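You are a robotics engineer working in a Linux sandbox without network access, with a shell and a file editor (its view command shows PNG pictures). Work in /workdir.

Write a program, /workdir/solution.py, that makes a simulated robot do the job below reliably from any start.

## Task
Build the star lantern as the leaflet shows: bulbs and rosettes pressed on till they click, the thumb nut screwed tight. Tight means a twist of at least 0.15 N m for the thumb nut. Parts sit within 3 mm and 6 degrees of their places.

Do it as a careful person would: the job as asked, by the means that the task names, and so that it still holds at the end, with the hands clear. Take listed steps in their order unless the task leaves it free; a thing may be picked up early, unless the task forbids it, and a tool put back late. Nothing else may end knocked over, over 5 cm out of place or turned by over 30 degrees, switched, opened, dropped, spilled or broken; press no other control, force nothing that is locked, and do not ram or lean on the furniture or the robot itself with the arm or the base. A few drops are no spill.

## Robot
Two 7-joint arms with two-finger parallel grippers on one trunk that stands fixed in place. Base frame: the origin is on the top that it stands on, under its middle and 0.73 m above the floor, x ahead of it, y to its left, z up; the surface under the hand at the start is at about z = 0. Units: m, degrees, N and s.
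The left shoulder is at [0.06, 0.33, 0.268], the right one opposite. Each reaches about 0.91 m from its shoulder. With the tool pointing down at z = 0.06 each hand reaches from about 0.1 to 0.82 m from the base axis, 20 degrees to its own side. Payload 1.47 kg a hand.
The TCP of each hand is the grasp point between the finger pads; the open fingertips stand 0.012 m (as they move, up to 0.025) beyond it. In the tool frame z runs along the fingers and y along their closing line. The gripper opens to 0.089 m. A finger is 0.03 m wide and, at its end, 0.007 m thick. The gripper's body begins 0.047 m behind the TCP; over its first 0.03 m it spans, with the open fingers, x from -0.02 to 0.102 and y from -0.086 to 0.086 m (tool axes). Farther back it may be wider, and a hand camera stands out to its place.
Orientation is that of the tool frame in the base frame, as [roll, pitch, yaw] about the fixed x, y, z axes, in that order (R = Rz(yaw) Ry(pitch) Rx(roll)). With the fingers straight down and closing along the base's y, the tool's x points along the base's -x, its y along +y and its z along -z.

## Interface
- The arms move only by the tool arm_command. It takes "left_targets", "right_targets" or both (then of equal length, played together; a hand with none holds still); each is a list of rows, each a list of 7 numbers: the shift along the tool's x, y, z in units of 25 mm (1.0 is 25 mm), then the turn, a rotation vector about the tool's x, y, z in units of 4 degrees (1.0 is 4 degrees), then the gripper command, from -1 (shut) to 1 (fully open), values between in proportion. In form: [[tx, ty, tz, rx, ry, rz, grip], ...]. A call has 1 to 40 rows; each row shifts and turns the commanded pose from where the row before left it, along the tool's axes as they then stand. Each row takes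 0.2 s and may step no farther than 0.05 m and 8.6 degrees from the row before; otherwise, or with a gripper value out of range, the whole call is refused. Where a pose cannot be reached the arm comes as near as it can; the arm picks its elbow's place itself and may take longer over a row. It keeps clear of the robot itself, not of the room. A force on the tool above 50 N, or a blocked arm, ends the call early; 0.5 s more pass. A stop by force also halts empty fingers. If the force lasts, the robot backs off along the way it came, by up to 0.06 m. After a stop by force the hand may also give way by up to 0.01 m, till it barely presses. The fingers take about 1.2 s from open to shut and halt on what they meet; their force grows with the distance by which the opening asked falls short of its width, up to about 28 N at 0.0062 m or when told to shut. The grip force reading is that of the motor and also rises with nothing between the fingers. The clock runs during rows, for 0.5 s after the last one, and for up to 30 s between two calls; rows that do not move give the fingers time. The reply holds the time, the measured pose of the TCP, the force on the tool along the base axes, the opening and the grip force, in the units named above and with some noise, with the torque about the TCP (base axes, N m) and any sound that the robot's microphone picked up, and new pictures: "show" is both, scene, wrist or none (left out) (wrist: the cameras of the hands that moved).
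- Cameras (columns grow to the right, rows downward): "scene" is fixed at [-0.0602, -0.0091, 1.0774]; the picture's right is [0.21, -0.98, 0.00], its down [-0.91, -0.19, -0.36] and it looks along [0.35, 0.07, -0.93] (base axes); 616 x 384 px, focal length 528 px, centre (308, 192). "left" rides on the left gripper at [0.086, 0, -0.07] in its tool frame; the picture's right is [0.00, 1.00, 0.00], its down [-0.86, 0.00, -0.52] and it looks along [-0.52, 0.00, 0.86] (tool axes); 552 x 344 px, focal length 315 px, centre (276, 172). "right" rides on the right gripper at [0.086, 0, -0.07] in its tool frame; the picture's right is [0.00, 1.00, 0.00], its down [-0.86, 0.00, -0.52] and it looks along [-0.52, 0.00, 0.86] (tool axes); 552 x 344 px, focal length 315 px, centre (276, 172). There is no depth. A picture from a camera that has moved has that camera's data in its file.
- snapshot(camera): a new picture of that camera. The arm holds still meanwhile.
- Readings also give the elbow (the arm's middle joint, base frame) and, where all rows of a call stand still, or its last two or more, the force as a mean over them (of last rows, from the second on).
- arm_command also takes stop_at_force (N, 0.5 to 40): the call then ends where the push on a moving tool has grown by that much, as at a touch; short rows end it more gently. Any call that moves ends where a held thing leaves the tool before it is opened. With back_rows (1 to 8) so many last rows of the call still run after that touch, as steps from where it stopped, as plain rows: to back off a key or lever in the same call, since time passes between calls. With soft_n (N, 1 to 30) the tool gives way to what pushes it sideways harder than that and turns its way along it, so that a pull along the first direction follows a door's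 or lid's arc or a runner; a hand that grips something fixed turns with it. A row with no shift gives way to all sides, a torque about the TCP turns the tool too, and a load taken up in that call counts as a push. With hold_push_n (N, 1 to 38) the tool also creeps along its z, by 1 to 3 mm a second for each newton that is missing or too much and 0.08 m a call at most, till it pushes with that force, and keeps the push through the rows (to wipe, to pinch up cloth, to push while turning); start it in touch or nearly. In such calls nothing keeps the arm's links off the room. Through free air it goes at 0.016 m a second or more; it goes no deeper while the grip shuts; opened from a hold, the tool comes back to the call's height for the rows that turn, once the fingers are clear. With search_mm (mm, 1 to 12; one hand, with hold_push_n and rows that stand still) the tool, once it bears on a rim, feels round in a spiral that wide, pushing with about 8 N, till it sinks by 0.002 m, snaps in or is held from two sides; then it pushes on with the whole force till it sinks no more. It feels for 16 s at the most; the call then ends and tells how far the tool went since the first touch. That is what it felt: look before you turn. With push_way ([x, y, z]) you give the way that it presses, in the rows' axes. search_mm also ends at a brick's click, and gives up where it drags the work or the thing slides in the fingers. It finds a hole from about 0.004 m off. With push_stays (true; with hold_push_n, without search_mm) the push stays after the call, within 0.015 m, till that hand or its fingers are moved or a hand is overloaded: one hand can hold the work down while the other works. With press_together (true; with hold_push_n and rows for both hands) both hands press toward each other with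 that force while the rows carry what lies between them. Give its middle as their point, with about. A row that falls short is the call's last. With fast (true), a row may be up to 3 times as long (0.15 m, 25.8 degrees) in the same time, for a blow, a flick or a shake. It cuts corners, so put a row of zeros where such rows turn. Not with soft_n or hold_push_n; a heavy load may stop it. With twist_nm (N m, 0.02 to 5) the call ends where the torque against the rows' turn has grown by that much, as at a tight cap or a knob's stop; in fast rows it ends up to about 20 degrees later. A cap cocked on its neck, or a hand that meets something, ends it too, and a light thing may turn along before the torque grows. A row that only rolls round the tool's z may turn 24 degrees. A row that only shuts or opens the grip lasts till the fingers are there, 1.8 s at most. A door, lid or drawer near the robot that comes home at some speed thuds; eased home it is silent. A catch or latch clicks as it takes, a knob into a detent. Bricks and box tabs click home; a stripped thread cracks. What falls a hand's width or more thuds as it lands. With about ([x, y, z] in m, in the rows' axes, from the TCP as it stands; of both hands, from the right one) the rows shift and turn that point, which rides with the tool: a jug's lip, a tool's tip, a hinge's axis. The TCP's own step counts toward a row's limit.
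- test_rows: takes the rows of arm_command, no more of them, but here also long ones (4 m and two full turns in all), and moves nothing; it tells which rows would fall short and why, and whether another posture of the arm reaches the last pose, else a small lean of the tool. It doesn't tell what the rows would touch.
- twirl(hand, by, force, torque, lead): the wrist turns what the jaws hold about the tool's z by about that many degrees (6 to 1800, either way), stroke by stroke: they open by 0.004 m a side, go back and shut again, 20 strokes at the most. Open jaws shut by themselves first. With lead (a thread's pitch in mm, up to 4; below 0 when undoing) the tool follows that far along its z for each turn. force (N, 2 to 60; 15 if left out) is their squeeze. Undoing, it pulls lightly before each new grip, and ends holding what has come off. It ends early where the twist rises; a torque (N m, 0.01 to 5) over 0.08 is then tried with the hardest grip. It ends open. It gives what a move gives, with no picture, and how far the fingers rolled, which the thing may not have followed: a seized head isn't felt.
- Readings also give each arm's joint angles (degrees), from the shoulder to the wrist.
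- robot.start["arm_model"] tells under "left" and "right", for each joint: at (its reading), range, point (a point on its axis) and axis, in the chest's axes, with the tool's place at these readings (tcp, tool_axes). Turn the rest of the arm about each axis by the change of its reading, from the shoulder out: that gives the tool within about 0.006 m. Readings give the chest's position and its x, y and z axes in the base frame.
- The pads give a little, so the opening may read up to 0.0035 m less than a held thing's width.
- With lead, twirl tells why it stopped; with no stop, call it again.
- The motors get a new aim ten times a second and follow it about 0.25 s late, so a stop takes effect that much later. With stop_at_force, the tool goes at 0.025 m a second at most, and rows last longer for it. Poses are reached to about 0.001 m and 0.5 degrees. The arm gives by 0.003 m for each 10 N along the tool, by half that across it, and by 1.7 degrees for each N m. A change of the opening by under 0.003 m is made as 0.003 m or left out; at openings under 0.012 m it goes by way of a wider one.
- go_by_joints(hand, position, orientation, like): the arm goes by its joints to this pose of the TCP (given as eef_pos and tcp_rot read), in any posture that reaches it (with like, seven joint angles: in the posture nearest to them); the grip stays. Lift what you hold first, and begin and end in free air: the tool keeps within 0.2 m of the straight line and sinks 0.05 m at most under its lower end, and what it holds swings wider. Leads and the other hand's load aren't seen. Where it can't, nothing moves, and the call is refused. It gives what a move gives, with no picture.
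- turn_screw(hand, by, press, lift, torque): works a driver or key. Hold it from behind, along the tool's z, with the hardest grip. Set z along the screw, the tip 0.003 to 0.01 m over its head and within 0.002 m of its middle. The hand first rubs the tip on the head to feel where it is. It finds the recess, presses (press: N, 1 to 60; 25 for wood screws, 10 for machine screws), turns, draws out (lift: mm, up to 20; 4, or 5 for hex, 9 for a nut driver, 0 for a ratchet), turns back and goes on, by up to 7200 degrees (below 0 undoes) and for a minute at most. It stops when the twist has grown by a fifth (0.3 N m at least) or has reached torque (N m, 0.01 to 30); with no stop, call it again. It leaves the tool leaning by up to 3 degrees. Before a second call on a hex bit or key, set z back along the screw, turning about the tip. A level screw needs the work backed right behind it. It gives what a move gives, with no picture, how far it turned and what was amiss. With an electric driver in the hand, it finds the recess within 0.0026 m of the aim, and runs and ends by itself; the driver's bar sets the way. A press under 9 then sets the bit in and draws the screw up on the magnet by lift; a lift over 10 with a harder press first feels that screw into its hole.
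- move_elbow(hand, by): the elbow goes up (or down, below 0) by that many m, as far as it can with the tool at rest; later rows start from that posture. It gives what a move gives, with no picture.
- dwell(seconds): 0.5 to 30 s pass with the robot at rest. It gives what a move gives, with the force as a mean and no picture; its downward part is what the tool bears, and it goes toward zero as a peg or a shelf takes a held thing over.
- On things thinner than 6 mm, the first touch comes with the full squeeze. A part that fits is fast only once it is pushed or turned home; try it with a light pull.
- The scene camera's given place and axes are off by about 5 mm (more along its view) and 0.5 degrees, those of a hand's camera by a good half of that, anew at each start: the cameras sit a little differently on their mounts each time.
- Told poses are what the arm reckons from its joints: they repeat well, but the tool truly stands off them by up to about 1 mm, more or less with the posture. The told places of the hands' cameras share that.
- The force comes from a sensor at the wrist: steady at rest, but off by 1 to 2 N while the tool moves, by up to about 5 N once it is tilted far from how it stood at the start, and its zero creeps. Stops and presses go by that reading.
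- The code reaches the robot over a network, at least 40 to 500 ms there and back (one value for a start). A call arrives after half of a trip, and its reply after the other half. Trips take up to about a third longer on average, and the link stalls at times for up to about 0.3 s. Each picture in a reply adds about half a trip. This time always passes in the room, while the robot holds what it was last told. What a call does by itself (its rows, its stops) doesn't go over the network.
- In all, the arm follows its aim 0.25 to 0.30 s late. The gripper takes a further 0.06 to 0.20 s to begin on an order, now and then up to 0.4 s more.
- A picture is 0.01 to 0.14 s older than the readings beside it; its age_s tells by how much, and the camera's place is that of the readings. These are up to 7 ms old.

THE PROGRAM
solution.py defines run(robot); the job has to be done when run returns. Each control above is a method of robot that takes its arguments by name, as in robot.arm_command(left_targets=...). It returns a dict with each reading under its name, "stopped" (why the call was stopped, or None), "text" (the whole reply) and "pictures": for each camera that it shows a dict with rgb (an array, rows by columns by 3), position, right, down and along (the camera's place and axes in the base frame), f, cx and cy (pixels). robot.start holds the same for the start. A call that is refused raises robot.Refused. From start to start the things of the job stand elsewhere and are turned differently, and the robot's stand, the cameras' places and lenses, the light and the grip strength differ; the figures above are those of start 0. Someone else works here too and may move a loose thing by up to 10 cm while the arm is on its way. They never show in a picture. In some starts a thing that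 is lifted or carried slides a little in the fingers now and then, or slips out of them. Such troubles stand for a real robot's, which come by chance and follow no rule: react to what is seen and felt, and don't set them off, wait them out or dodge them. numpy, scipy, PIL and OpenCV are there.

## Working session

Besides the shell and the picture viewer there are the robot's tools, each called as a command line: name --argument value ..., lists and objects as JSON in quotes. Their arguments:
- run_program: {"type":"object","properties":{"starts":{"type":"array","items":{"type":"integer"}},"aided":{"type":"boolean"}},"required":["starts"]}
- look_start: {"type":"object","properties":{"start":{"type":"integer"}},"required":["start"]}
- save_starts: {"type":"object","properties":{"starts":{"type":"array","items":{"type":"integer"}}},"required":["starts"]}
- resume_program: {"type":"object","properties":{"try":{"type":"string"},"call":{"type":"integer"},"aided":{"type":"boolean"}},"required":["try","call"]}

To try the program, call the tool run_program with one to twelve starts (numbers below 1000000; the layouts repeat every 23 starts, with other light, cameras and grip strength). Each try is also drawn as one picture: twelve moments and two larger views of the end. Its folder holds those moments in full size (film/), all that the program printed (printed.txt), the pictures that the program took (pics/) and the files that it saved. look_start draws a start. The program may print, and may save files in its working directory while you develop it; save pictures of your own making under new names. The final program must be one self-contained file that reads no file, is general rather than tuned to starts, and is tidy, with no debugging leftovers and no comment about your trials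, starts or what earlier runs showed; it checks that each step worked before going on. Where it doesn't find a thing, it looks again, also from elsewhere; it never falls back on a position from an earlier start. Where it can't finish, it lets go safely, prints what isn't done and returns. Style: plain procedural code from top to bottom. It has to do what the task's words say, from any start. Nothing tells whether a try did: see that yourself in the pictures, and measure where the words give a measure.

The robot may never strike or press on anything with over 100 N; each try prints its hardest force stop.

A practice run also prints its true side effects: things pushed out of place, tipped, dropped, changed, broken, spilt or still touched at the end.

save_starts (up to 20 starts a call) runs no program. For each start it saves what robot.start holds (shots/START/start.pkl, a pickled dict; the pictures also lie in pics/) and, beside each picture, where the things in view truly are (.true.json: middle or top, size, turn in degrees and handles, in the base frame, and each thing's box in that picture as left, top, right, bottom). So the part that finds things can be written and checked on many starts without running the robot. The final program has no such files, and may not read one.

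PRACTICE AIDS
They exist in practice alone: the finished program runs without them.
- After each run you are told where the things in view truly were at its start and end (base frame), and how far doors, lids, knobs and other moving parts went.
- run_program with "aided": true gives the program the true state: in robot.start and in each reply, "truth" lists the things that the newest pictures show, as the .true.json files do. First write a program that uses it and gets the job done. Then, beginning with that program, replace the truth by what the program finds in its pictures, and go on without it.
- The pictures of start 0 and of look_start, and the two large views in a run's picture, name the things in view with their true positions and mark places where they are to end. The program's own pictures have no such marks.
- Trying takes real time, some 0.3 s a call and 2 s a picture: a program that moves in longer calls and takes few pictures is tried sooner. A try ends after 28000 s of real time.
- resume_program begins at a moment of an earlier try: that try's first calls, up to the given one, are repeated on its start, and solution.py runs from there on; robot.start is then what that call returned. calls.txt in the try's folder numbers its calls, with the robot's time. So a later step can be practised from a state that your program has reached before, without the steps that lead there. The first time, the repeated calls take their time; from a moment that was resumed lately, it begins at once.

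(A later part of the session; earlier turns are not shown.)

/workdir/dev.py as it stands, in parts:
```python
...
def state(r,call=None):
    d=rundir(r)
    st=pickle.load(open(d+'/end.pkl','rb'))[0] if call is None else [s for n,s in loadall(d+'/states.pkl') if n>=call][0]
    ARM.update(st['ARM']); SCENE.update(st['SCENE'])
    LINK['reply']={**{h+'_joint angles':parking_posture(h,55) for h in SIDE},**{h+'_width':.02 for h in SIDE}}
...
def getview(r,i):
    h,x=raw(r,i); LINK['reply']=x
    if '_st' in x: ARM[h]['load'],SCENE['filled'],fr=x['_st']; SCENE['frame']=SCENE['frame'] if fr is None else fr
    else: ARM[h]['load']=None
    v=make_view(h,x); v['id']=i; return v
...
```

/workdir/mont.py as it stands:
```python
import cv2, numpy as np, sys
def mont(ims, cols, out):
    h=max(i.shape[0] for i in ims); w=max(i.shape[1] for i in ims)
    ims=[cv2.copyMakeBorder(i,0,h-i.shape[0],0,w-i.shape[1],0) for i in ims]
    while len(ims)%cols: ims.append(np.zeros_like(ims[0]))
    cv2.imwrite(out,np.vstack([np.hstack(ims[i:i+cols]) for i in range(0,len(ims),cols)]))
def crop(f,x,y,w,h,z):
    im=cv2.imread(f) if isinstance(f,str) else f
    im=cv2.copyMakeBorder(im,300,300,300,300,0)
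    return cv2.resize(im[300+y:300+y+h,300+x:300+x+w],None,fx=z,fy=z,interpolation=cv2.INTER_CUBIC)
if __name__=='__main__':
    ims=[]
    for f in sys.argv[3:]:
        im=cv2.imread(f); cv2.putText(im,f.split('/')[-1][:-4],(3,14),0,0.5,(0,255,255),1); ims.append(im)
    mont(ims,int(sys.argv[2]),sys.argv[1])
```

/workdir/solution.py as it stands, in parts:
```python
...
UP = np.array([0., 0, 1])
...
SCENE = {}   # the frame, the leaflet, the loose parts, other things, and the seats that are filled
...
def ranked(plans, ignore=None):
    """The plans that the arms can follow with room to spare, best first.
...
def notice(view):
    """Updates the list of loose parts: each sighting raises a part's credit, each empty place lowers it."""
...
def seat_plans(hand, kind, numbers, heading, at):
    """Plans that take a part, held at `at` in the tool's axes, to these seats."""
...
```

```bash
cd /workdir && cat src/4_job.py
```

```text
# ---------------------------------------------------------------- keeping track of the table

def look(hand):
    return make_view(hand, send(hand, np.zeros((1, 6)), show='wrist'))


def viewpoint(hand, place, heading, tilt, cost=0):
    """A plan that puts the hand's camera at this place."""
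    R = pointing(heading, tilt)
    return dict(hand=hand, opening=0.014, cost=cost, poses=[(np.array(place) - R @ CAMERA_AT, R)])


def look_at(spot, hands=SIDE, distance=0.3, heading=None, tilt=15):
    """A picture of a spot, from near the wished side if one is given. None if no hand gets there."""
    plans = []
    for hand in hands:
        for side in range(0, 360, 15):
            for lean in (tilt, tilt - 15, tilt + 15):
                sight = pointing(side, lean) @ [-0.36, 0, 0.93]
                cost = abs(lean - tilt) / 30 + (0 if heading is None else abs(wrap(side - heading)) / 40)
                plans.append(viewpoint(hand, spot - distance * sight, side, lean, cost))
    plan = begin(plans)
    return plan and look(plan['hand'])


def forget(part):
    SCENE['loose'] = [other for other in SCENE['loose'] if other is not part]


def notice(view):
    """Updates the list of loose parts: each sighting raises a part's credit, each empty place lowers it."""
    found, others = find_parts(view)
    found = [part for part in found if apart(part['pose'], SCENE['frame']) < 0.6]
    table = open_table(view)
    for part in SCENE['loose']:
        twins = [new for new in found if new['kind'] == part['kind'] and apart(new['pose'], part['pose']) < 0.02]
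        if twins:
            twin = min(twins, key=lambda new: apart(new['pose'], part['pose']))
            found = [new for new in found if new is not twin]
            part.update(pose=twin['pose'], credit=min(part['credit'] + twin['score'], 2), seen=view)
        elif sample(table, project(view, placed(part['pose'], 1.3 * shape(part['kind'])))).min() > 0.99:
            part['credit'] -= 0.4
    SCENE['loose'] = [part for part in SCENE['loose'] if part['credit'] > 0]
    SCENE['loose'] += [dict(kind=new['kind'], pose=new['pose'], credit=new['score'], seen=view, failed=[]) for new in found]
    SCENE['table'] += [tuple(part['pose'][:2]) for part in SCENE['loose'] if part['credit'] > 1 and part['seen'] is view]
    SCENE['table'] = [tuple(corner) for corner in hull(SCENE['table'] + [SCENE['leaflet'][:2]])]
    known = [part['pose'] for part in SCENE['loose']]
    others += [old for old in SCENE['others'] if sample(table, project(view, np.array([[*old[:2], 0.01]])))[0] < 0.99]
    SCENE['others'] = [thing for thing in others if apart(thing, SCENE['frame']) > FRAME_RADIUS + 0.02
                       and all(apart(thing, pose) > 0.035 for pose in known)]


def loose(kind):
    return [part for part in SCENE['loose'] if part['kind'] == kind]


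def free_seats(kind):
    return [number for number in range(KINDS[kind]['count']) if (kind, number) not in SCENE['filled']]


def survey_views(shift=0):
    """Pictures from high above that together cover the table; `shift` varies their places."""
    views = []
    for hand, side in SIDE.items():
        for x, y, heading, tilt in ((0.36, 0.44, 25, 20), (0.52, 0.29, 0, 31), (0.42, 0.04, -20, 31), (0.22, 0.07, -30, 22)):
            place = np.array([x - 0.04 * shift, side * (y + 0.07 * shift), 0.5])
            if begin([viewpoint(hand, place, side * (heading + 50 * shift) + turn, tilt, abs(turn) / 20) for turn in (0, 20, -20)]):
                views.append(look(hand))
    return views


def calibrate(hand):
    """Finds how the hand's camera really sits, from pictures of the frame taken from all round."""
    frame = SCENE['frame']
    outward = bearing(frame[:3] - ARM[hand]['points'][0])
    views = [look_at(frame[:3], [hand], distance, outward + turn, tilt) for turn, tilt, distance in
             ((135, 20, 0.3), (70, 0, 0.23), (0, 22, 0.29), (-70, 0, 0.29), (-135, 5, 0.23))]
    views = [view for view in views if view]
    if len(views) < 3:
        raise RuntimeError('the %s hand cannot see the frame from enough sides' % hand)
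    pose, share = fit(views, 'frame', frame, np.array([0.01, 0.01, 0.002, 3, 0, 0]), camera_doubt=np.repeat([0.003, 0.4], 3))
    if share < 0.8:
        raise RuntimeError('the %s camera cannot be calibrated' % hand)
    SCENE['frame'] = pose


def get_bearings():
    """Finds the frame, the leaflet and the loose parts."""
    for hand in SIDE:
        rise(hand, 0.38)
    views = []
    for shift in (0, 1, -1):
        views += survey_views(shift)
        SCENE['frame'] = find_frame(views)
        SCENE['leaflet'] = None if SCENE['frame'] is None else find_leaflet(views)
        if SCENE['leaflet'] is not None:
            break
    else:
        raise RuntimeError('the frame and its leaflet are not to be seen')
    for hand in reversed(SIDE):
        calibrate(hand)
    for view in views:
        notice(view)


def search(kind):
    """Looks over the whole table, from new places each time, until a loose part of this kind shows."""
    for shift in (0, 1, -1, 2):
        if not loose(kind):
            for view in survey_views(shift):
                notice(view)
    if not loose(kind):
        raise RuntimeError('a %s is not to be found' % kind)


def track_frame(view):
    """Refreshes the frame's pose from a close picture. False if it is not where it was."""
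    pose, share = fit([view], 'frame', SCENE['frame'], np.array([0.004, 0.004, 0.0002, 2, 0, 0]))
    if share > 0.5:
        SCENE['frame'] = pose
    return share > 0.5


def refind_frame(hands):
    """Finds the frame again after it has been moved."""
    old = SCENE['frame']
    for heading in (None, 0, 120, -120):
        view = look_at(old[:3], hands, 0.42, heading, 25)
        pose = view and find_frame([view])
        if pose is not None:
            pose[3] = old[3] + wrap(5 * (pose[3] - old[3])) / 5
            SCENE['frame'] = pose
            notice(view)
            return
    raise RuntimeError('the frame is not to be found')


# ---------------------------------------------------------------- choosing how to hold and where to put

def has_direction(kind, pose):
    return kind == 'star point' or lying(pose)


def grasp_plan(hand, kind, pose, heading, tilt, cost=0):
    """A plan to grip a resting part. Where the part has a direction, `heading` counts from that."""
    spec, own = KINDS[kind], has_direction(kind, pose)
    width = spec['width'] if not own or heading % 180 == 0 else BULB_LENGTH if kind == 'bulb' else FIN_LENGTH
    cost += 3 * (own and heading % 90 > 0)
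    side, tip = heading + own * pose[3], tip_length(width)
    stands_up = lying(pose) and heading == tilt == 0
    if stands_up:  # the socket juts out beside the pads, so that it can be set on the table
        R = pointing(side, -4)
        p = pose[:3] - R @ [-0.018, 0, tip - 0.0034]
    else:  # the more the fingers lean, the nearer to their lower corner they hold the part
        R, lower = pointing(side, tilt), -np.sign(tilt) * FINGER_WIDTH / 2
        foot = placed(pose, [spec['width'] / 2, 0, BULB_LENGTH / 2]) if lying(pose) else pose[:3]
        p = foot + spec['hold'] * UP + lower * max(0, 1 - abs(tilt) / 45) ** 2 * toward(side) - R @ [lower, 0, tip]
    near = p + 0.027 * UP
    far = near + R[:, 2] * (TRAVEL_HEIGHT - near[2]) / R[2, 2]
    return dict(hand=hand, width=width, opening=width + TAKING_PLAY, cost=cost, heading=heading, tilt=tilt, pose=pose,
                stands_up=stands_up, poses=[(far, R), (near, R), (p, R)])


def seat_plans(hand, kind, numbers, heading, at):
    """Plans that take a part, held at `at` in the tool's axes, to these seats."""
    plans = []
    for number in numbers:
        seat = seat_pose(kind, number)
        for side in [heading] if kind == 'star point' else range(0, 360, 9):
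            R = pointing(seat[3] + side)
            p = seat[:3] - R @ at
            plans.append(dict(hand=hand, opening=KINDS[kind]['width'] + LEAVING_PLAY, cost=0, number=number, side=side,
                              heading=heading, poses=[(np.r_[p[:2], TRAVEL_HEIGHT], R), (p, R)]))
    return plans


def direct_holds(kind, pose):
    """The hands and headings with which an upright grip gets the part on with the job."""
    if lying(pose):
        return [(hand, 0) for hand in SIDE]
    at = (KINDS[kind]['hold'] + tip_length(KINDS[kind]['width'])) * UP
    headings = (0, 180) if kind == 'star point' else (0,)
    plans = ranked([plan for hand in SIDE for heading in headings for plan in seat_plans(hand, kind, free_seats(kind), heading, at)])
    turns = (0,) if kind == 'star point' else range(0, 360, 15)
    return sorted({(plan['hand'], plan['heading'] + turn) for plan in plans for turn in turns})


def free_spots(kind):
    """Bare places of the table among the kit's things, well spread, the roomiest first."""
    x, y = np.mgrid[0.12:0.6:0.015, -0.4:0.41:0.015]
    spots = np.stack([x.ravel(), y.ravel(), 0 * x.ravel()], 1)
    standing = np.vstack([posts(), [*SCENE['frame'][:2], FRAME_RADIUS, 0], [*placed(SCENE['frame'], [0.121, 0, 0])[:2], 0.012, 0]])
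    room = (np.linalg.norm(spots[:, None, :2] - standing[:, :2], axis=2) - standing[:, 2]).min(1)
    room = np.minimum(room, (SCENE['leaflet'][:3] - spots) @ toward(SCENE['leaflet'][3]))
    table = hull(SCENE['table'])
    size, chosen = np.linalg.norm(shape(kind)[:, :2], axis=1).max(), []
    for i in np.argsort(-room):
        on_table = cv2.pointPolygonTest(table, tuple(spots[i, :2]), True) > 0.01
        if on_table and room[i] > max(0.03, size + 0.005) and all(apart(spots[i], spot) > 0.04 for spot in chosen):
            chosen.append(spots[i])
    return chosen[:16]


# ---------------------------------------------------------------- handling parts

def pick(part):
    """Looks at a loose part closely, grips it and lifts it. Returns the hand that holds it, or None."""
    kind, planned = part['kind'], part['pose']
    direct = direct_holds(kind, planned)
    plan = begin([grasp_plan(hand, kind, planned, heading, tilt, abs(tilt) / 20 + 2 * part['failed'].count((hand, heading // 45, tilt))
                             + (0 if tilt == 0 and (hand, heading) in direct else 2.5))
                  for hand in SIDE for heading in range(0, 360, 90 if kind == 'star point' else 15)
                  for tilt in (0, 20, -20, 35, -35, 50, 62)], part)
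    if plan is None:
        part['failed'].append(None)
        return None
    hand, heading, tilt = plan['hand'], plan['heading'], plan['tilt']
    part['failed'].append((hand, heading // 45, tilt))
    views = [look(hand)]
    notice(views[0])
    if part['seen'] is not views[0]:
        forget(part)
        wider = look_at(planned[:3], [hand], 0.36, tilt=25)
        if wider:
            notice(wider)
        return None
    doubt = np.array([0.005, 0.005, 0.0002, 15, 0, 0])
    part['pose'] = fit(views, kind, part['pose'], doubt, reach=5)[0]
    plan = grasp_plan(hand, kind, part['pose'], heading, tilt)
    if lying(part['pose']) != lying(planned) or not ranked([plan], part):
        return None
    way_back = plan['poses'][1::-1]
    if glide(hand, *plan['poses'][1]):
        views.append(look(hand))
        pose, share = fit(views, kind, part['pose'], doubt, reach=5)
        plan = grasp_plan(hand, kind, pose, heading, tilt)
        if share > 0.5 and grip(hand, kind, plan):
            forget(part)
    for p, R in way_back:
        glide(hand, p, R, step=0.015)
    return hand if holding(hand) else None


def grip(hand, kind, plan):
    """Goes down the last stretch and shuts the jaws. True if they hold the part."""
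    p, R = plan['poses'][-1]
    glide(hand, p, R, step=0.004, stop_at_force=4)
    if np.linalg.norm(tool_pose(hand)[0] - p) > 0.002:
        return False
    if LINK['reply']['stopped']:
        glide(hand, tool_pose(hand)[0] + 0.002 * UP)
    width = set_opening(hand, 0)
    if not KINDS[kind]['width'] - 0.003 < width < plan['width'] + 0.003:
        set_opening(hand, plan['opening'])
        return False
    (p, R), pose = tool_pose(hand), plan['pose']
    middle = BULB_LENGTH / 2 * turned(*pose[3:])[:, 2] @ R[:, 1]
    at = (pose[:3] - p) @ R * [1, 0, 1] - [0, middle, 0]  # the jaws have centred it
    ARM[hand]['load'] = dict(plan, kind=kind, width=width, at=at, axes=R.T @ turned(*pose[3:]))
    return True


def holding(hand):
    """Whether the part is still between the jaws."""
    load = ARM[hand]['load']
    if load and LINK['reply'][hand + '_width'] < 0.005:
        ARM[hand]['load'] = None
    return ARM[hand]['load'] is not None


def let_go(hand):
    set_opening(hand, ARM[hand]['load']['width'] + LEAVING_PLAY)
    ARM[hand]['load'] = None


def set_down(hand):
    """Sets the held part on the table where a better grip can take it on. A bulb is tipped up to stand on its socket."""
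    load = ARM[hand]['load']
    kind, base = load['kind'], load['at']
    height, pitch, tilts = 0, 0, [load['tilt']]
    if lying(load['pose']):
        base = base + KINDS[kind]['width'] / 2 * load['axes'][:, 0]
        height, pitch, tilts = (0, 0, [68, 60]) if load['stands_up'] else (KINDS[kind]['width'] / 2, 90, tilts)
    rests = [np.r_[spot[:2], height, yaw, pitch, 0] for spot in free_spots(kind) for yaw in range(0, 360, 30)]
    own, direct = has_direction(kind, rests[0]), direct_holds(kind, rests[0])
    onward = ranked([grasp_plan(taker, kind, rest, heading, 0) for rest in rests for taker, heading in direct if own or heading == rest[3]])
    ease = {tuple(plan['pose'][:3 + own]): plan['cost'] + 0.3 * (plan['hand'] != hand) for plan in reversed(onward)}
    plans = []
    for rest in rests:
        for tilt in tilts:
            R = pointing(rest[3] + load['heading'], tilt)
            p = (rest[:3] * [1, 1, 0] + load['stands_up'] * KINDS[kind]['width'] / 2 * toward(rest[3])) - R @ base
            plans.append(dict(hand=hand, opening=load['width'] + LEAVING_PLAY, rest=rest,
                              cost=ease.get(tuple(rest[:3 + own]), 8) + (tilts[0] - tilt) / 12,
                              poses=[(np.r_[p[:2], TRAVEL_HEIGHT], R), (p, R)]))
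    plan = begin(plans)
    if not holding(hand):
        return
    if plan is None:
        raise RuntimeError('there is no room to set down a %s' % kind)
    p, R = plan['poses'][-1]
    glide(hand, p + 0.012 * UP, R, step=0.02)
    glide(hand, p - 0.003 * UP, R, step=0.001, stop_at_force=2)
    let_go(hand)
    rise(hand)
    SCENE['loose'].append(dict(kind=kind, pose=plan['rest'], credit=3, seen=None, failed=[]))


def hover(hand, kind, numbers, heading, at, gaps):
    """Lines the tool up over one of these seats by sight, coming down in stages. Returns the seat's number or None.

    `at` is where the seat is to end in the tool's axes, and `gaps` are the heights over that at which the stages end.
    """
    laden = holding(hand)
    for _ in range(4):
        plan = begin(seat_plans(hand, kind, numbers, heading, at), (kind, numbers[0]))
        if plan is None or holding(hand) != laden:
            return None
        for gap in gaps:
            if not track_frame(look(hand)):
                break
            seat = seat_pose(kind, plan['number'])
            R = pointing(seat[3] + plan['side'])
            if not glide(hand, seat[:3] + gap * UP - R @ at, R, step=0.012) or holding(hand) != laden:
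                return None
        else:
            return plan['number']
        rise(hand)
        refind_frame([hand])
    return None


def short_of_seat(hand, number):
    return load_pose(hand)[2] - seat_pose(ARM[hand]['load']['kind'], number)[2]


def feel_into_seat(hand, number):
    """Lowers the held part till it touches, and feels round if that is too soon. True if it has found its seat."""
    spec = KINDS[ARM[hand]['load']['kind']]
    glide(hand, ARM[hand]['aim'][0] - (short_of_seat(hand, number) + 0.003) * UP, step=0.001, stop_at_force=3)
    if holding(hand) and short_of_seat(hand, number) > spec['engaged']:
        send(hand, np.zeros((10, 6)), hold_push_n=9, search_mm=3)
        ease_off(hand)
    return holding(hand) and short_of_seat(hand, number) <= spec['engaged']


def touch_top(hand, kind, number):
    """Sets the shut fingertips on a mounted part. Returns how far it stands over its seat, or None if it is not there."""
    reach = shape(kind)[:, 2].max() + tip_length(0)
    if hover(hand, kind, [number], 0, reach * UP, [0.014]) is None:
        return None
    set_opening(hand, 0)
    glide(hand, ARM[hand]['aim'][0] - 0.019 * UP, step=0.002, stop_at_force=3)
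    return tool_pose(hand)[0][2] - reach - seat_pose(kind, number)[2] if LINK['reply']['stopped'] else None


def press_home(hand, kind, number):
    """Presses on a mounted part ever harder until it clicks. False if the part is not on its seat."""
    clicks = LINK['clicks']
    for _ in range(3):
        if touch_top(hand, kind, number) is None:
            rise(hand)
            return False
        lowest = tool_pose(hand)[0][2] - 0.007
        for _ in range(10):
            if LINK['clicks'] == clicks and felt(hand)[2] < 41 and tool_pose(hand)[0][2] > lowest:
                push(hand, min(felt(hand)[2] + 9, 45))
        ease_off(hand)
        rise(hand)
        if LINK['clicks'] > clicks:
            return True
    print('A %s was pressed hard, but no click was heard.' % kind)
    return True


def bear_down(hand, force):
    for _ in range(4):
        if abs(felt(hand)[2] - force) > 1.5:
            push(hand, force)


def tighten(hand):
    """Screws the held nut down stroke by stroke, bearing on it so that the frame stays put. Returns the twist reached."""
    width, unloaded = ARM[hand]['load']['width'], LINK['reply'][hand + '_moment'][2]
    for _ in range(16):
        twist = 0
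        bear_down(hand, 5)
        if roll(hand, max(120 - wrist_angle(hand), 1), 12, THREAD_PITCH, twist_nm=0.09)['stopped']:
            bear_down(hand, 9)
            for _ in range(16):
                if twist < TWIST_AIMED_AT:
                    twist = max(twist, roll(hand, 2.5, 2)[hand + '_moment'][2] - unloaded)
        ease_off(hand)
        if twist > TWIST_ACCEPTED:
            break
        set_opening(hand, width + TAKING_PLAY)
        roll(hand, -160 - wrist_angle(hand), 23)
        glide(hand, ARM[hand]['aim'][0], pointing(bearing(ARM[hand]['aim'][1][:, 0])))
        if abs(set_opening(hand, 0) - width) > 0.003:
            break
    return twist


def put_on(hand):
    """Mounts the held part. If it does not find its seat it is set down, to be taken afresh."""
    load, clicks = ARM[hand]['load'], LINK['clicks']
    kind = load['kind']
    number = hover(hand, kind, free_seats(kind), load['heading'], load['at'], KINDS[kind]['entry'] + np.array([0.007, 0.003]))
    if number is None or not feel_into_seat(hand, number):
        rise(hand)
        if holding(hand):
            set_down(hand)
        return
    if kind == 'thumb nut' and tighten(hand) <= TWIST_ACCEPTED:
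        raise RuntimeError('the thumb nut does not get tight')
    let_go(hand)
    rise(hand)
    SCENE['filled'].append((kind, number))
    if kind in ('bulb', 'rosette'):
        if LINK['clicks'] == clicks and not press_home(hand, kind, number):
            SCENE['filled'].pop()
    else:
        view = look(hand)
        track_frame(view)
        fit([view], kind, seat_pose(kind, number), np.array([0.001, 0.001, 0, 2, 0, 0]), reach=5)
    if kind == 'thumb nut':
        touch_top(hand, kind, number)
        rise(hand)


def inspect():
    view = look_at(SCENE['frame'][:3], distance=0.28, tilt=22)
    if view and track_frame(view):
        for kind, number in SCENE['filled'][-5:]:
            fit([view], kind, seat_pose(kind, number), np.array([0.001, 0.001, 0, 2, 0, 0]), reach=5)


def build():
    get_bearings()
    for kind in KINDS:
        for _ in range(10 + 6 * KINDS[kind]['count']):
            if not free_seats(kind):
                break
            search(kind)
            hand = pick(min(loose(kind), key=lambda part: (len(part['failed']), lying(part['pose']), -part['credit'])))
            if hand and (lying(ARM[hand]['load']['pose']) or ARM[hand]['load']['tilt']):
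                set_down(hand)
            elif hand:
                put_on(hand)
        if free_seats(kind):
            raise RuntimeError('a %s will not go on' % kind)
        inspect()


def run(robot):
    start = robot.start
    LINK.update(robot=robot, reply=start, clicks=0)
    SCENE.update(frame=None, leaflet=None, loose=[], others=[], filled=[], table=[(0.06, 0.33), (0.06, -0.33)])
    for hand in SIDE:
        model, chest = start['arm_model'][hand], np.array(start['chest position'])
        ARM[hand] = {'at': np.array(model['at']), 'range': np.array(model['range']), 'points': model['point'] + chest,
                     'axes': np.array(model['axis']), 'tcp': model['tcp'] + chest, 'tool axes': np.array(model['tool_axes']).T,
                     'aim': tool_pose(hand), 'opening': FULL_OPENING, 'camera fix': np.zeros(6), 'load': None}
    build()
    for hand in SIDE:
        travel(hand, parking_posture(hand, 55))
```

```bash
cd /workdir && cat src/9_debug.py; cat ex9.py; cat build.sh; cat sm.sh; cat lg.sh; cat dev.py; cat resume.py; ls runs
```

```text
# ======== development wrappers
import pickle as _pk, time as _tm, traceback as _tb, zlib as _zl
np.set_printoptions(precision=1, suppress=True, linewidth=250)
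_LOG = []; _N = [0, 0]; _FITS = []
def _log(*a):
    if not _LOG: _LOG.append(open('log.txt', 'w'))
    print('%4d %6.1f' % (_N[0], LINK['reply']['time']), *a, file=_LOG[0], flush=True)
def _mm(p): return np.array(p) * [1e3, 1e3, 1e3, 1, 1, 1][:len(p)]
def _wrap(name, before=None, after=None):
    if name not in globals(): return
    f = globals()[name]
    def g(*a, **k):
        if before: before(*a, **k)
        r = f(*a, **k)
        if after: after(r, *a, **k)
        return r
    globals()[name] = g
class _Spy:
    def __init__(s, r): s.r = r; s.start = r.start; s.Refused = r.Refused
    def __getattr__(s, name):
        def call(**k):
            try: r = getattr(s.r, name)(**k)
            except s.Refused as e:
                _log('    REFUSED', name, k.get('hand'), np.round(k.get('like', 0)), e); raise
            _N[0] += 1
            if r.get('time', 0) > 2600: raise KeyError('too long')
            h = k.get('hand') or ('left' if 'left_targets' in k else 'right')
            if 'time' not in r:
                if 'every row' not in r['text']: _log('    ', name, r['text'])
                return r
            extra = [l for l in r['text'].split('\n') if not l.startswith(('time', 'left_', 'right_', 'chest', 'left joints', 'right joints'))]
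            o = {a: b for a, b in k.items() if 'targets' not in a and a not in ('hand', 'position', 'orientation', 'like')}
            q = np.round(r[h + '_joint angles']).astype(int) if name == 'go_by_joints' else ''
            if name == 'go_by_joints' and np.abs(q - k['like']).max() > 8: q = (q, 'LIKE', np.round(k['like']))
            _log('    .', name[:5], h[0], _mm(r[h + '_eef_pos']), 'F', r[h + '_contact_force'], ('M', r[h + '_moment'][2]) if name == 'twirl' or 'twist_nm' in k else '', 'w', round(1000 * r[h + '_width'], 1), q, o or '', ' | '.join(extra).replace('the force on the tool changed by as much as was asked; the commanded pose now lies on the row\'s line, as far along as the tool got', 'touch'))
            return r
        return call
def _view(v, hand, reply):
    _N[1] += 1; v['id'] = _N[1]
    r = {k: x for k, x in reply.items() if k != 'text'}; r['_st'] = ARM[hand]['load'], list(SCENE['filled']), SCENE['frame']
    with open('views%d.pkl' % (_N[1] // 60), 'ab') as f: _pk.dump((v['id'], hand, _zl.compress(_pk.dumps(r), 1)), f)
    _log('   view', v['id'], hand)
def _fit(r, views, kind, guess, doubt, *a, **k):
    _log('   fit', kind, [v['id'] for v in views], _mm(r[0]), 'moved', _mm(r[0] - guess), 'share %.2f' % r[1])
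    _FITS.append(([v['id'] for v in views], kind, guess.copy(), doubt, r[0].copy(), r[1]))
def _parts(*a, **k): _log('  loose', ' '.join('%s%s(%.0f,%.0f,y%.0f)c%.1f' % (p['kind'][:3], '-' * int(lying(p['pose'])), *_mm(p['pose'])[[0, 1, 3]], p['credit']) for p in SCENE['loose']), 'others', np.round(np.array(SCENE['others']) * 1000).astype(int).tolist())
def _state():
    return dict(ARM=ARM, SCENE={**SCENE, 'loose': [{**p, 'seen': None} for p in SCENE['loose']]})
def _pick(part, *a, **k):
    _log('PICK', part['kind'], _mm(part['pose']))
    with open('states.pkl', 'ab') as f: _pk.dump((_N[0], _state()), f)
_wrap('make_view', after=_view); _wrap('fit', after=_fit)
_wrap('get_bearings', after=lambda r: (_parts(), _log('  frame', _mm(SCENE['frame']), 'leaflet', _mm(SCENE['leaflet']), [_mm(a['camera fix']) for a in ARM.values()])))
_wrap('pick', _pick, lambda r, *a, **k: _log('  picked', r, _mm(ARM[r]['load']['at']) if r and ARM[r]['load'] else 'FAILED') or (r or _parts()))
_wrap('ranked', after=lambda r, plans, *a, **k: _log('   ranked', len(plans), '->', len(r), [(p['hand'][0], round(float(p['cost']), 2), p.get('heading'), p.get('tilt')) for p in r[:1]]))
for _n in ('stand_up', 'put_on', 'set_down', 'tighten', 'press_home', 'inspect', 'survey_views', 'refind_frame', 'touch_top'):
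    _wrap(_n, lambda *a, _n=_n, **k: _log(_n.upper(), *[x for x in a if isinstance(x, (str, int))]), lambda r, *a, _n=_n, **k: _log('  end', _n, r))
_wrap('short_of_seat', after=lambda r, h, n: _log('   short %.1f' % (1000 * r), _mm(load_pose(h) - seat_pose(ARM[h]['load']['kind'], n))[:2]))
def _held(v, hand):
    if v['held']: fit([v], *v['held'][0], np.array([0.002, 0.002, 0, 2, 0, 0]), reach=5)
_wrap('look', after=_held)
_wrap('roll', after=lambda r, h, *a, **k: _log('      M', r[h + '_moment'], r[h + '_tcp_rot']))
_CNT = []
def _many(*a):
    _CNT.append(1)
    if len(_CNT) > 8: raise KeyError('too many refinds')
_wrap('refind_frame', _many)
_wrap('tighten', lambda *a: _pick(dict(kind='TIGHTEN', pose=np.zeros(6))))
_run = run
def run(robot):
    try: _run(_Spy(robot))
    except Exception: _log(_tb.format_exc()); print(_tb.format_exc().split('\n')[-2][:80])
    _pk.dump((_state(), _FITS), open('end.pkl', 'wb'))
    print('filled', len(SCENE['filled']), 'cpu %.0f' % _tm.process_time())

KINDS['pad']=dict(count=5,width=.014,seat=(0.072,0,0.011)); KINDS['stud']=dict(count=1,width=.014,seat=(0,0,0.058))
def wiggle(hand, quick=False):
    p,R=ARM[hand]['aim']
    give = 0.00042 * (UP + 0.45 * toward(bearing(p - ARM[hand]['points'][0])))
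    F=np.array([0]+([-6,14,26,34,34]*7+[-6] if quick else [2,4,6,8,10,8,6,4,2,0]*4))
    z0=tool_pose(hand)[0][2]
    return send(hand,[np.r_[-d*give@R,0,0,0] for d in np.diff(F)])
def trial(hand,v,kind,number,h,n):
    reach=h+tip_length(0)
    ok=False
    for i in range(n):
        _CNT.clear()
        if not ok:
            rise(hand)
            if hover(hand, kind, [number], 0, (reach+.02) * UP, [0.02]) is None: return
        set_opening(hand,0)
        R=pointing(bearing(ARM[hand]['aim'][1][:,0]))
        top=seat_pose(kind,number)[:3]+reach*UP
        f0=SCENE['frame'].copy()
        glide(hand,top+0.006*UP,R,step=.015)
        glide(hand,top-0.004*UP,step=.002,stop_at_force=3)
        t=bool(LINK['reply']['stopped'])
        s=[bool(wiggle(hand,v=='Q')['stopped']) for _ in range(1 if v=='Q' else 2)]
        ARM[hand]['aim']=tool_pose(hand)
        glide(hand,np.r_[top[:2],0.12],R)
        ok=track_frame(look(hand))
        if not ok:
            rise(hand); refind_frame([hand])
        _log('VAR',v,t,s,'moved %.1f %.1f'%(1e3*apart(f0,SCENE['frame']),SCENE['frame'][3]-f0[3]))
        if SCENE['frame'][2]>0.004: raise KeyError('tilted')
def build():
    get_bearings()
    number=int(np.argmin([seat_pose('pad',n)[0] for n in range(5)]))
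    trial('left','P','pad',number,0,16)
    trial('left','S','stud',0,0,6)
    rise('left')
    kind='bulb'
    while not SCENE['filled']:
        hand = pick(min(loose(kind), key=lambda part: (len(part['failed']), lying(part['pose']), -part['credit'])))
        if hand and (lying(ARM[hand]['load']['pose']) or ARM[hand]['load']['tilt']): set_down(hand)
        elif hand: put_on(hand)
    number=SCENE['filled'][0][1]
    trial(hand,'Q',kind,number,0.0178,12)
    trial(hand,'L',kind,number,0.0178,8)
cd /workdir; cat src/1_head.py src/2_arm.py src/3_vision.py src/4_job.py > solution.py
[ "$1" = dbg ] && cat src/9_debug.py >> solution.py
python3 -c "import solution"
# short summary of a log
grep -E 'PICK|picked|SET_DOWN|PUT_ON|REFIND|SURVEY|short|heard|end press|end tight|Error:|REFUSED|fall short|left the|stopped' runs/*$1/log.txt | grep -v -E ': touch$|TIGHTEN' | sed -E 's/ +/ /g; s/^ ?([0-9]+) [0-9.]+ /\1 /; s/^([0-9]+) PICK (...)[a-z ]* \[ ?(-?[0-9]+)[.0-9]* (-?[0-9]+).*/| \1 \2(\3,\4)/; s/^[0-9]+ picked None.*/FAIL/; s/^[0-9]+ picked (.).*/\1/; s/^[0-9]+ SET_DOWN.*/dn/; s/^[0-9]+ PUT_ON.*/on/; s/^[0-9]+ short ([-0-9.]*).*/s\1/; s/.*search_mm.*heard: snap.*/srch+snap/; s/.*search_mm.*/srch/; s/.*would fall short.*/unreach/; s/^([0-9]+) .*left the tool.*/SLIP@\1/;  s/.*torque grew.*/seat/; s/^([0-9]+) .*(stopped.*)/\1 \2/; s/.*, ([-0-9]*)\.[0-9]\] .*heard: (.*)/\2\1/; s/^[0-9]+ end [a-z_]* //; s/^[0-9]+ REFIND.*/REFIND/; s/^[0-9]+ SURVEY_VIEWS/SURVEY/' | uniq | grep -v '^True$' | cut -c1-140 | tr '\n' ' ' | sed -E 's/on s[0-9.]* /on /g' | cut -c1-${2:-2200}; echo
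# log between calls
awk -v a=$2 -v b=$3 '$1+0>=a && $1+0<=b' runs/*$1/log.txt | grep -v loose | sed -E "s/ +/ /g; s/\{'show': 'wrist'\}//; s/^ ?([0-9]+) [0-9.]+/\1/; s/\. arm_c //" | uniq | cut -c1-${4:-190}
import pickle,zlib,glob,sys,time,json
_src=''.join(open(f'src/{f}.py').read() for f in ('1_head','2_arm','3_vision','4_job'))
_src=_src.replace("    return (np.min(gaps, 0) - radii).min(1)","    LINK['gaps']=(np.array(gaps)-radii).min(2).T; LINK['which']=(np.min(gaps,0)-radii).argmin(1)+6\n    return (np.min(gaps, 0) - radii).min(1)")
exec(_src)
from mont import mont,crop
np.set_printoptions(precision=1,suppress=True,linewidth=220)
def loadall(f):
    out=[]
    with open(f,'rb') as h:
        while True:
            try: out.append(pickle.load(h))
            except EOFError: return out
def rundir(r): return sorted(glob.glob(f'runs/*{r}'))[-1]
def state(r,call=None):
    d=rundir(r)
    st=pickle.load(open(d+'/end.pkl','rb'))[0] if call is None else [s for n,s in loadall(d+'/states.pkl') if n>=call][0]
    ARM.update(st['ARM']); SCENE.update(st['SCENE'])
    LINK['reply']={**{h+'_joint angles':parking_posture(h,55) for h in SIDE},**{h+'_width':.02 for h in SIDE}}
_C={}
def raw(r,i):
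    f=f'{rundir(r)}/views{i//60}.pkl'
    if f not in _C:
        if len(_C)>4: _C.clear()
        _C[f]={n:(h,z) for n,h,z in loadall(f)}
    h,z=_C[f][i]; return h,pickle.loads(zlib.decompress(z))
def getview(r,i):
    h,x=raw(r,i); LINK['reply']=x
    if '_st' in x: ARM[h]['load'],SCENE['filled'],fr=x['_st']; SCENE['frame']=SCENE['frame'] if fr is None else fr
    else: ARM[h]['load']=None
    v=make_view(h,x); v['id']=i; return v
def fits(r): return pickle.load(open(rundir(r)+'/end.pkl','rb'))[1]
def pic(r,i):
    h,x=raw(r,i); im=x['pictures'][h]['rgb'][...,::-1].copy(); cv2.putText(im,str(i),(3,14),0,.5,(0,255,255),1); return im
def mm(p): return np.array(p)*[1e3,1e3,1e3,1,1,1][:len(p)]
def overlay(v,kind,pose,size=330,reach=3,pad=1.5,label=''):
    G=[(project(v,placed(pose,P)),*find_edges(v,c,project(v,placed(pose,P)),N,reach)) for c,P,N in outline(v,kind,pose)]
    U,E,f,vis=[np.concatenate(x) for x in zip(*G)]
    m=(U.max(0)+U.min(0))/2; w=int(min(np.ptp(U,axis=0).max()*pad,560)); o=np.clip((m-w/2).astype(int),-290,[552,344]); Z=size/w
    im=(255*np.clip(v['rgb'][...,::-1]/255.,0,1)**.7).astype('u1'); im[cv2.morphologyEx(v['free'],cv2.MORPH_GRADIENT,np.ones((2,2)))>0]=(0,128,255)
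    im=crop(im,*o,w,w,Z)
    for u in U: cv2.circle(im,tuple(np.round((u-o+.5)*Z-.5).astype(int).tolist()),1,(255,255,0),-1)
    for u in E[f]: cv2.circle(im,tuple(np.round((u-o+.5)*Z-.5).astype(int).tolist()),1,(255,0,255),-1)
    cv2.putText(im,label,(3,14),0,.5,(0,255,255),1)
    return im
def why(hand,p,R,opening,ignore=None,outward=55):
    q,ok=postures(hand,np.array([p]),np.array([R])); b=body_balls(hand,q,opening); room_to_things(b,ignore)
    print(hand,ok,np.round(q[0]),'robot',[round(1000*room_to_robot(hand,b,parking_posture(OTHER[hand],o))[0]) for o in (55,20,130)],'table,posts,leaf,wall,side,ring',np.round(1000*LINK['gaps'][0]),LINK['which'])
# usage: python3 resume.py RUN CALL [extra.py]  -> builds solution.py that continues from the saved state
import sys,pickle,base64,zlib,glob,os
from dev import loadall,rundir
n,s=[(n,s) for n,s in loadall(rundir(sys.argv[1])+'/states.pkl') if n>=int(sys.argv[2])][0]
os.system('bash build.sh dbg')
b=base64.b64encode(zlib.compress(pickle.dumps(s))).decode()
open('solution.py','a').write(f'''
import base64 as _b64
_S=_pk.loads(_zl.decompress(_b64.b64decode("{b}")))
_N[0]={n}
def get_bearings():
    for h in SIDE: ARM[h].update(_S['ARM'][h])
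    SCENE.update(_S['SCENE'])
    if 'experiment' in globals():
        experiment(); raise KeyError('experiment over')
'''+(open(sys.argv[3]).read() if len(sys.argv)>3 else ''))
print('resume',rundir(sys.argv[1]),'at call',n)
003_start0
004_start0
005_start0
005_start1
006_start0
007_start0
008_start0
009_start0
009_start10
010_start0
011_start10
012_start0
012_start10
012_start2
013_start0
014_start10
015_start3
016_start3
017_start0
017_start12
017_start2
017_start3
017_start9
018_start0
018_start12
018_start4
018_start5
018_start9
019_start0
019_start12
019_start4
019_start5
```

```bash
cd /workdir && sed -i "s/dict(count=5,width=.014,seat=(0.072/dict(count=5,colour='none',width=.014,seat=(0.072/; s/dict(count=1,width=.014,seat=(0,0,0.058/dict(count=1,colour='none',width=.014,seat=(0,0,0.058/" ex9.py && head -3 ex9.py && bash build.sh dbg && cat ex9.py >> solution.py && cat > t18.py <<'E'
from dev import *
state('017_start0',0)
exec(open('ex9.py').read().split('def wiggle')[0])
v=getview('017_start0',2); state('017_start0',0); notice(v); print(len(SCENE['loose']))
for k in ('pad','stud'): print(len(ranked(seat_plans('left',k,[0],0,.045*UP),(k,0))))
E
python3 t18.py; grep -h -B6 -A3 'stopped' runs/018_start*/log.txt | grep -v touch | grep -B3 -A2 stopped | sed -E 's/ +/ /g' | cut -c1-230 | head -50
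```

```text
KINDS['pad']=dict(count=5,colour='none',width=.014,seat=(0.072,0,0.011)); KINDS['stud']=dict(count=1,colour='none',width=.014,seat=(0,0,0.058))
def wiggle(hand, quick=False):
17
38
38
 159 227.7 . arm_c l [387.1 104.1 50.3] F [-1.1, 1.4, 15.9] w 9.7 
 160 229.0 . arm_c l [387.1 104.3 50.2] F [0.2, 0.5, 8.2] w 9.7 
 161 230.6 . arm_c l [387. 104.2 50.4] F [1.1, -1.1, 4.6] w 9.2 
 162 231.7 . arm_c l [387.4 104.4 53.1] F [0.0, -0.1, -0.3] w 7.1 stopped in row 1 (left hand): the held thing left the tool; the commanded pose is now the measured one
 163 233.2 . arm_c l [387.4 104.5 53.3] F [0.0, -0.1, -0.4] w 7.1 
 164 234.1 . arm_c l [387.3 104.2 52.2] F [0.0, 0.0, -0.2] w 7.1 
--
 239 313.3 . arm_c l [379.8 104.5 50.3] F [-1.0, 1.1, 16.1] w 9.7 
 240 314.4 . arm_c l [379.8 104.5 50.1] F [0.3, 0.2, 8.6] w 9.7 
 241 316.0 . arm_c l [379.8 104.5 50.5] F [0.8, -0.7, 3.7] w 9.2 
 242 316.9 . arm_c l [378.8 104.9 48.6] F [-0.5, -0.9, 1.3] w 12.0 stopped in row 1 (left hand): the held thing left the tool; the commanded pose is now the measured one
 243 318.0 . arm_c l [379.2 105. 50.5] F [-2.0, 0.9, 5.1] w 8.8 
 244 318.9 . arm_c l [379.3 104.8 52.1] F [-1.5, 0.4, 3.0] w 6.9 
 245 319.8 . arm_c l [379.3 104.9 52.8] F [-1.4, 1.8, 2.4] w 5.6 
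 246 320.7 . arm_c l [379.5 104.2 62.4] F [-0.2, 0.0, -0.5] w 8.8 stopped in row 1 (left hand): the held thing left the tool; the commanded pose is now the measured one
 247 321.6 . arm_c l [379.6 104.3 99.7] F [-0.2, 0.0, -0.6] w 8.8 
 248 322.7 . arm_c l [379.5 104.4 99.9] F [0.0, 0.0, -0.5] w 8.8 {'show': 'wrist'} 
--
 256 332.7 . arm_c l [380.4 104.9 51.4] F [-1.0, -0.8, 2.8] w 7.6 
 257 333.6 . arm_c l [380.4 104.8 51.7] F [-1.2, 0.7, 2.4] w 7.1 
 258 334.4 . arm_c l [380.4 104.9 52.4] F [-0.8, 0.5, 1.8] w 6.0 
 259 335.3 . arm_c l [379.5 104.8 61.3] F [-0.1, 0.2, -0.6] w 7.1 stopped in row 1 (left hand): the held thing left the tool; the commanded pose is now the measured one
 260 336.3 . arm_c l [380. 104.6 99.9] F [-0.3, 0.2, -0.6] w 7.1 
 261 337.4 . arm_c l [380.1 104.5 99.6] F [-0.2, 0.2, -0.6] w 7.1 {'show': 'wrist'} 
--
 319 398.8 . arm_c l [380.7 104.8 50.3] F [-1.1, 0.8, 15.9] w 9.7 
 320 399.9 . arm_c l [380.8 104.9 50.1] F [0.4, -0.4, 8.3] w 9.7 
 321 401.6 . arm_c l [380.8 104.8 50.2] F [1.5, 0.5, 4.8] w 9.7 
 322 402.5 . arm_c l [379.9 105.1 48.8] F [-0.1, -0.7, -0.1] w 11.2 stopped in row 1 (left hand): the held thing left the tool; the commanded pose is now the measured one
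 323 404.6 . arm_c l [380.3 105.3 50.1] F [-1.8, 0.7, 4.1] w 9.7 
 324 406.0 . arm_c l [380.2 105.6 49.9] F [-0.2, 0.1, -0.5] w 12.5 stopped in row 1 (left hand): the held thing left the tool; the commanded pose is now the measured one
 325 407.5 . arm_c l [380.5 105.1 51.7] F [-1.3, 0.8, 3.3] w 6.9 
 326 408.3 . arm_c l [379.8 105.6 60.1] F [-0.1, 0.1, -0.8] w 8.0 stopped in row 1 (left hand): the held thing left the tool; the commanded pose is now the measured one
 327 409.3 . arm_c l [379.5 104.7 100.1] F [0.0, 0.0, -0.3] w 8.0 
 328 410.4 . arm_c l [379.7 104.7 100. ] F [-0.1, 0.0, -0.7] w 8.0 {'show': 'wrist'} 
--
 399 485.7 . arm_c l [380.5 105.1 50. ] F [-0.8, 0.9, 16.8] w 9.7 
 400 486.9 . arm_c l [380.6 105.3 49.9] F [0.9, 0.1, 8.6] w 9.7 
 401 488.6 . arm_c l [380.7 105.3 49.9] F [0.4, 0.1, 5.5] w 9.7 
 402 489.5 . arm_c l [379.7 105.4 48.5] F [-0.1, 0.2, -0.5] w 13.6 stopped in row 1 (left hand): the held thing left the tool; the commanded pose is now the measured one
 403 490.9 . arm_c l [379.1 105.9 57.9] F [-0.1, 0.3, -0.7] w 4.1 stopped in row 1 (left hand): the held thing left the tool; the commanded pose is now the measured one
 404 491.7 . arm_c l [380.2 104.6 100.4] F [0.1, 0.0, -0.2] w 6.9 
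 405 492.8 . arm_c l [380.3 104.7 99.9] F [-0.1, 0.0, -0.5] w 6.9 {'show': 'wrist'} 
--
 475 566.3 . arm_c l [380.5 104.6 51. ] F [-0.1, 0.7, 6.4] w 8.4 
 476 567.4 . arm_c l [380.2 104.8 50.1] F [-0.9, 1.1, 16.5] w 9.7 
 477 568.6 . arm_c l [380.1 104.8 50. ] F [0.3, 0.1, 8.7] w 9.7 
 478 570.2 . arm_c l [381.3 104.1 54. ] F [-0.8, -2.0, 2.9] w 6.0 stopped in row 1 (left hand): the held thing left the tool; the commanded pose is now the measured one
 479 572.8 . arm_c l [381.2 104.5 53.2] F [0.0, 0.4, -0.4] w 8.0 stopped in row 1 (left hand): the held thing left the tool; the commanded pose is now the measured one
 480 573.5 . arm_c l [381.2 104.1 52.1] F [0.0, 0.4, -0.5] w 8.0 
```

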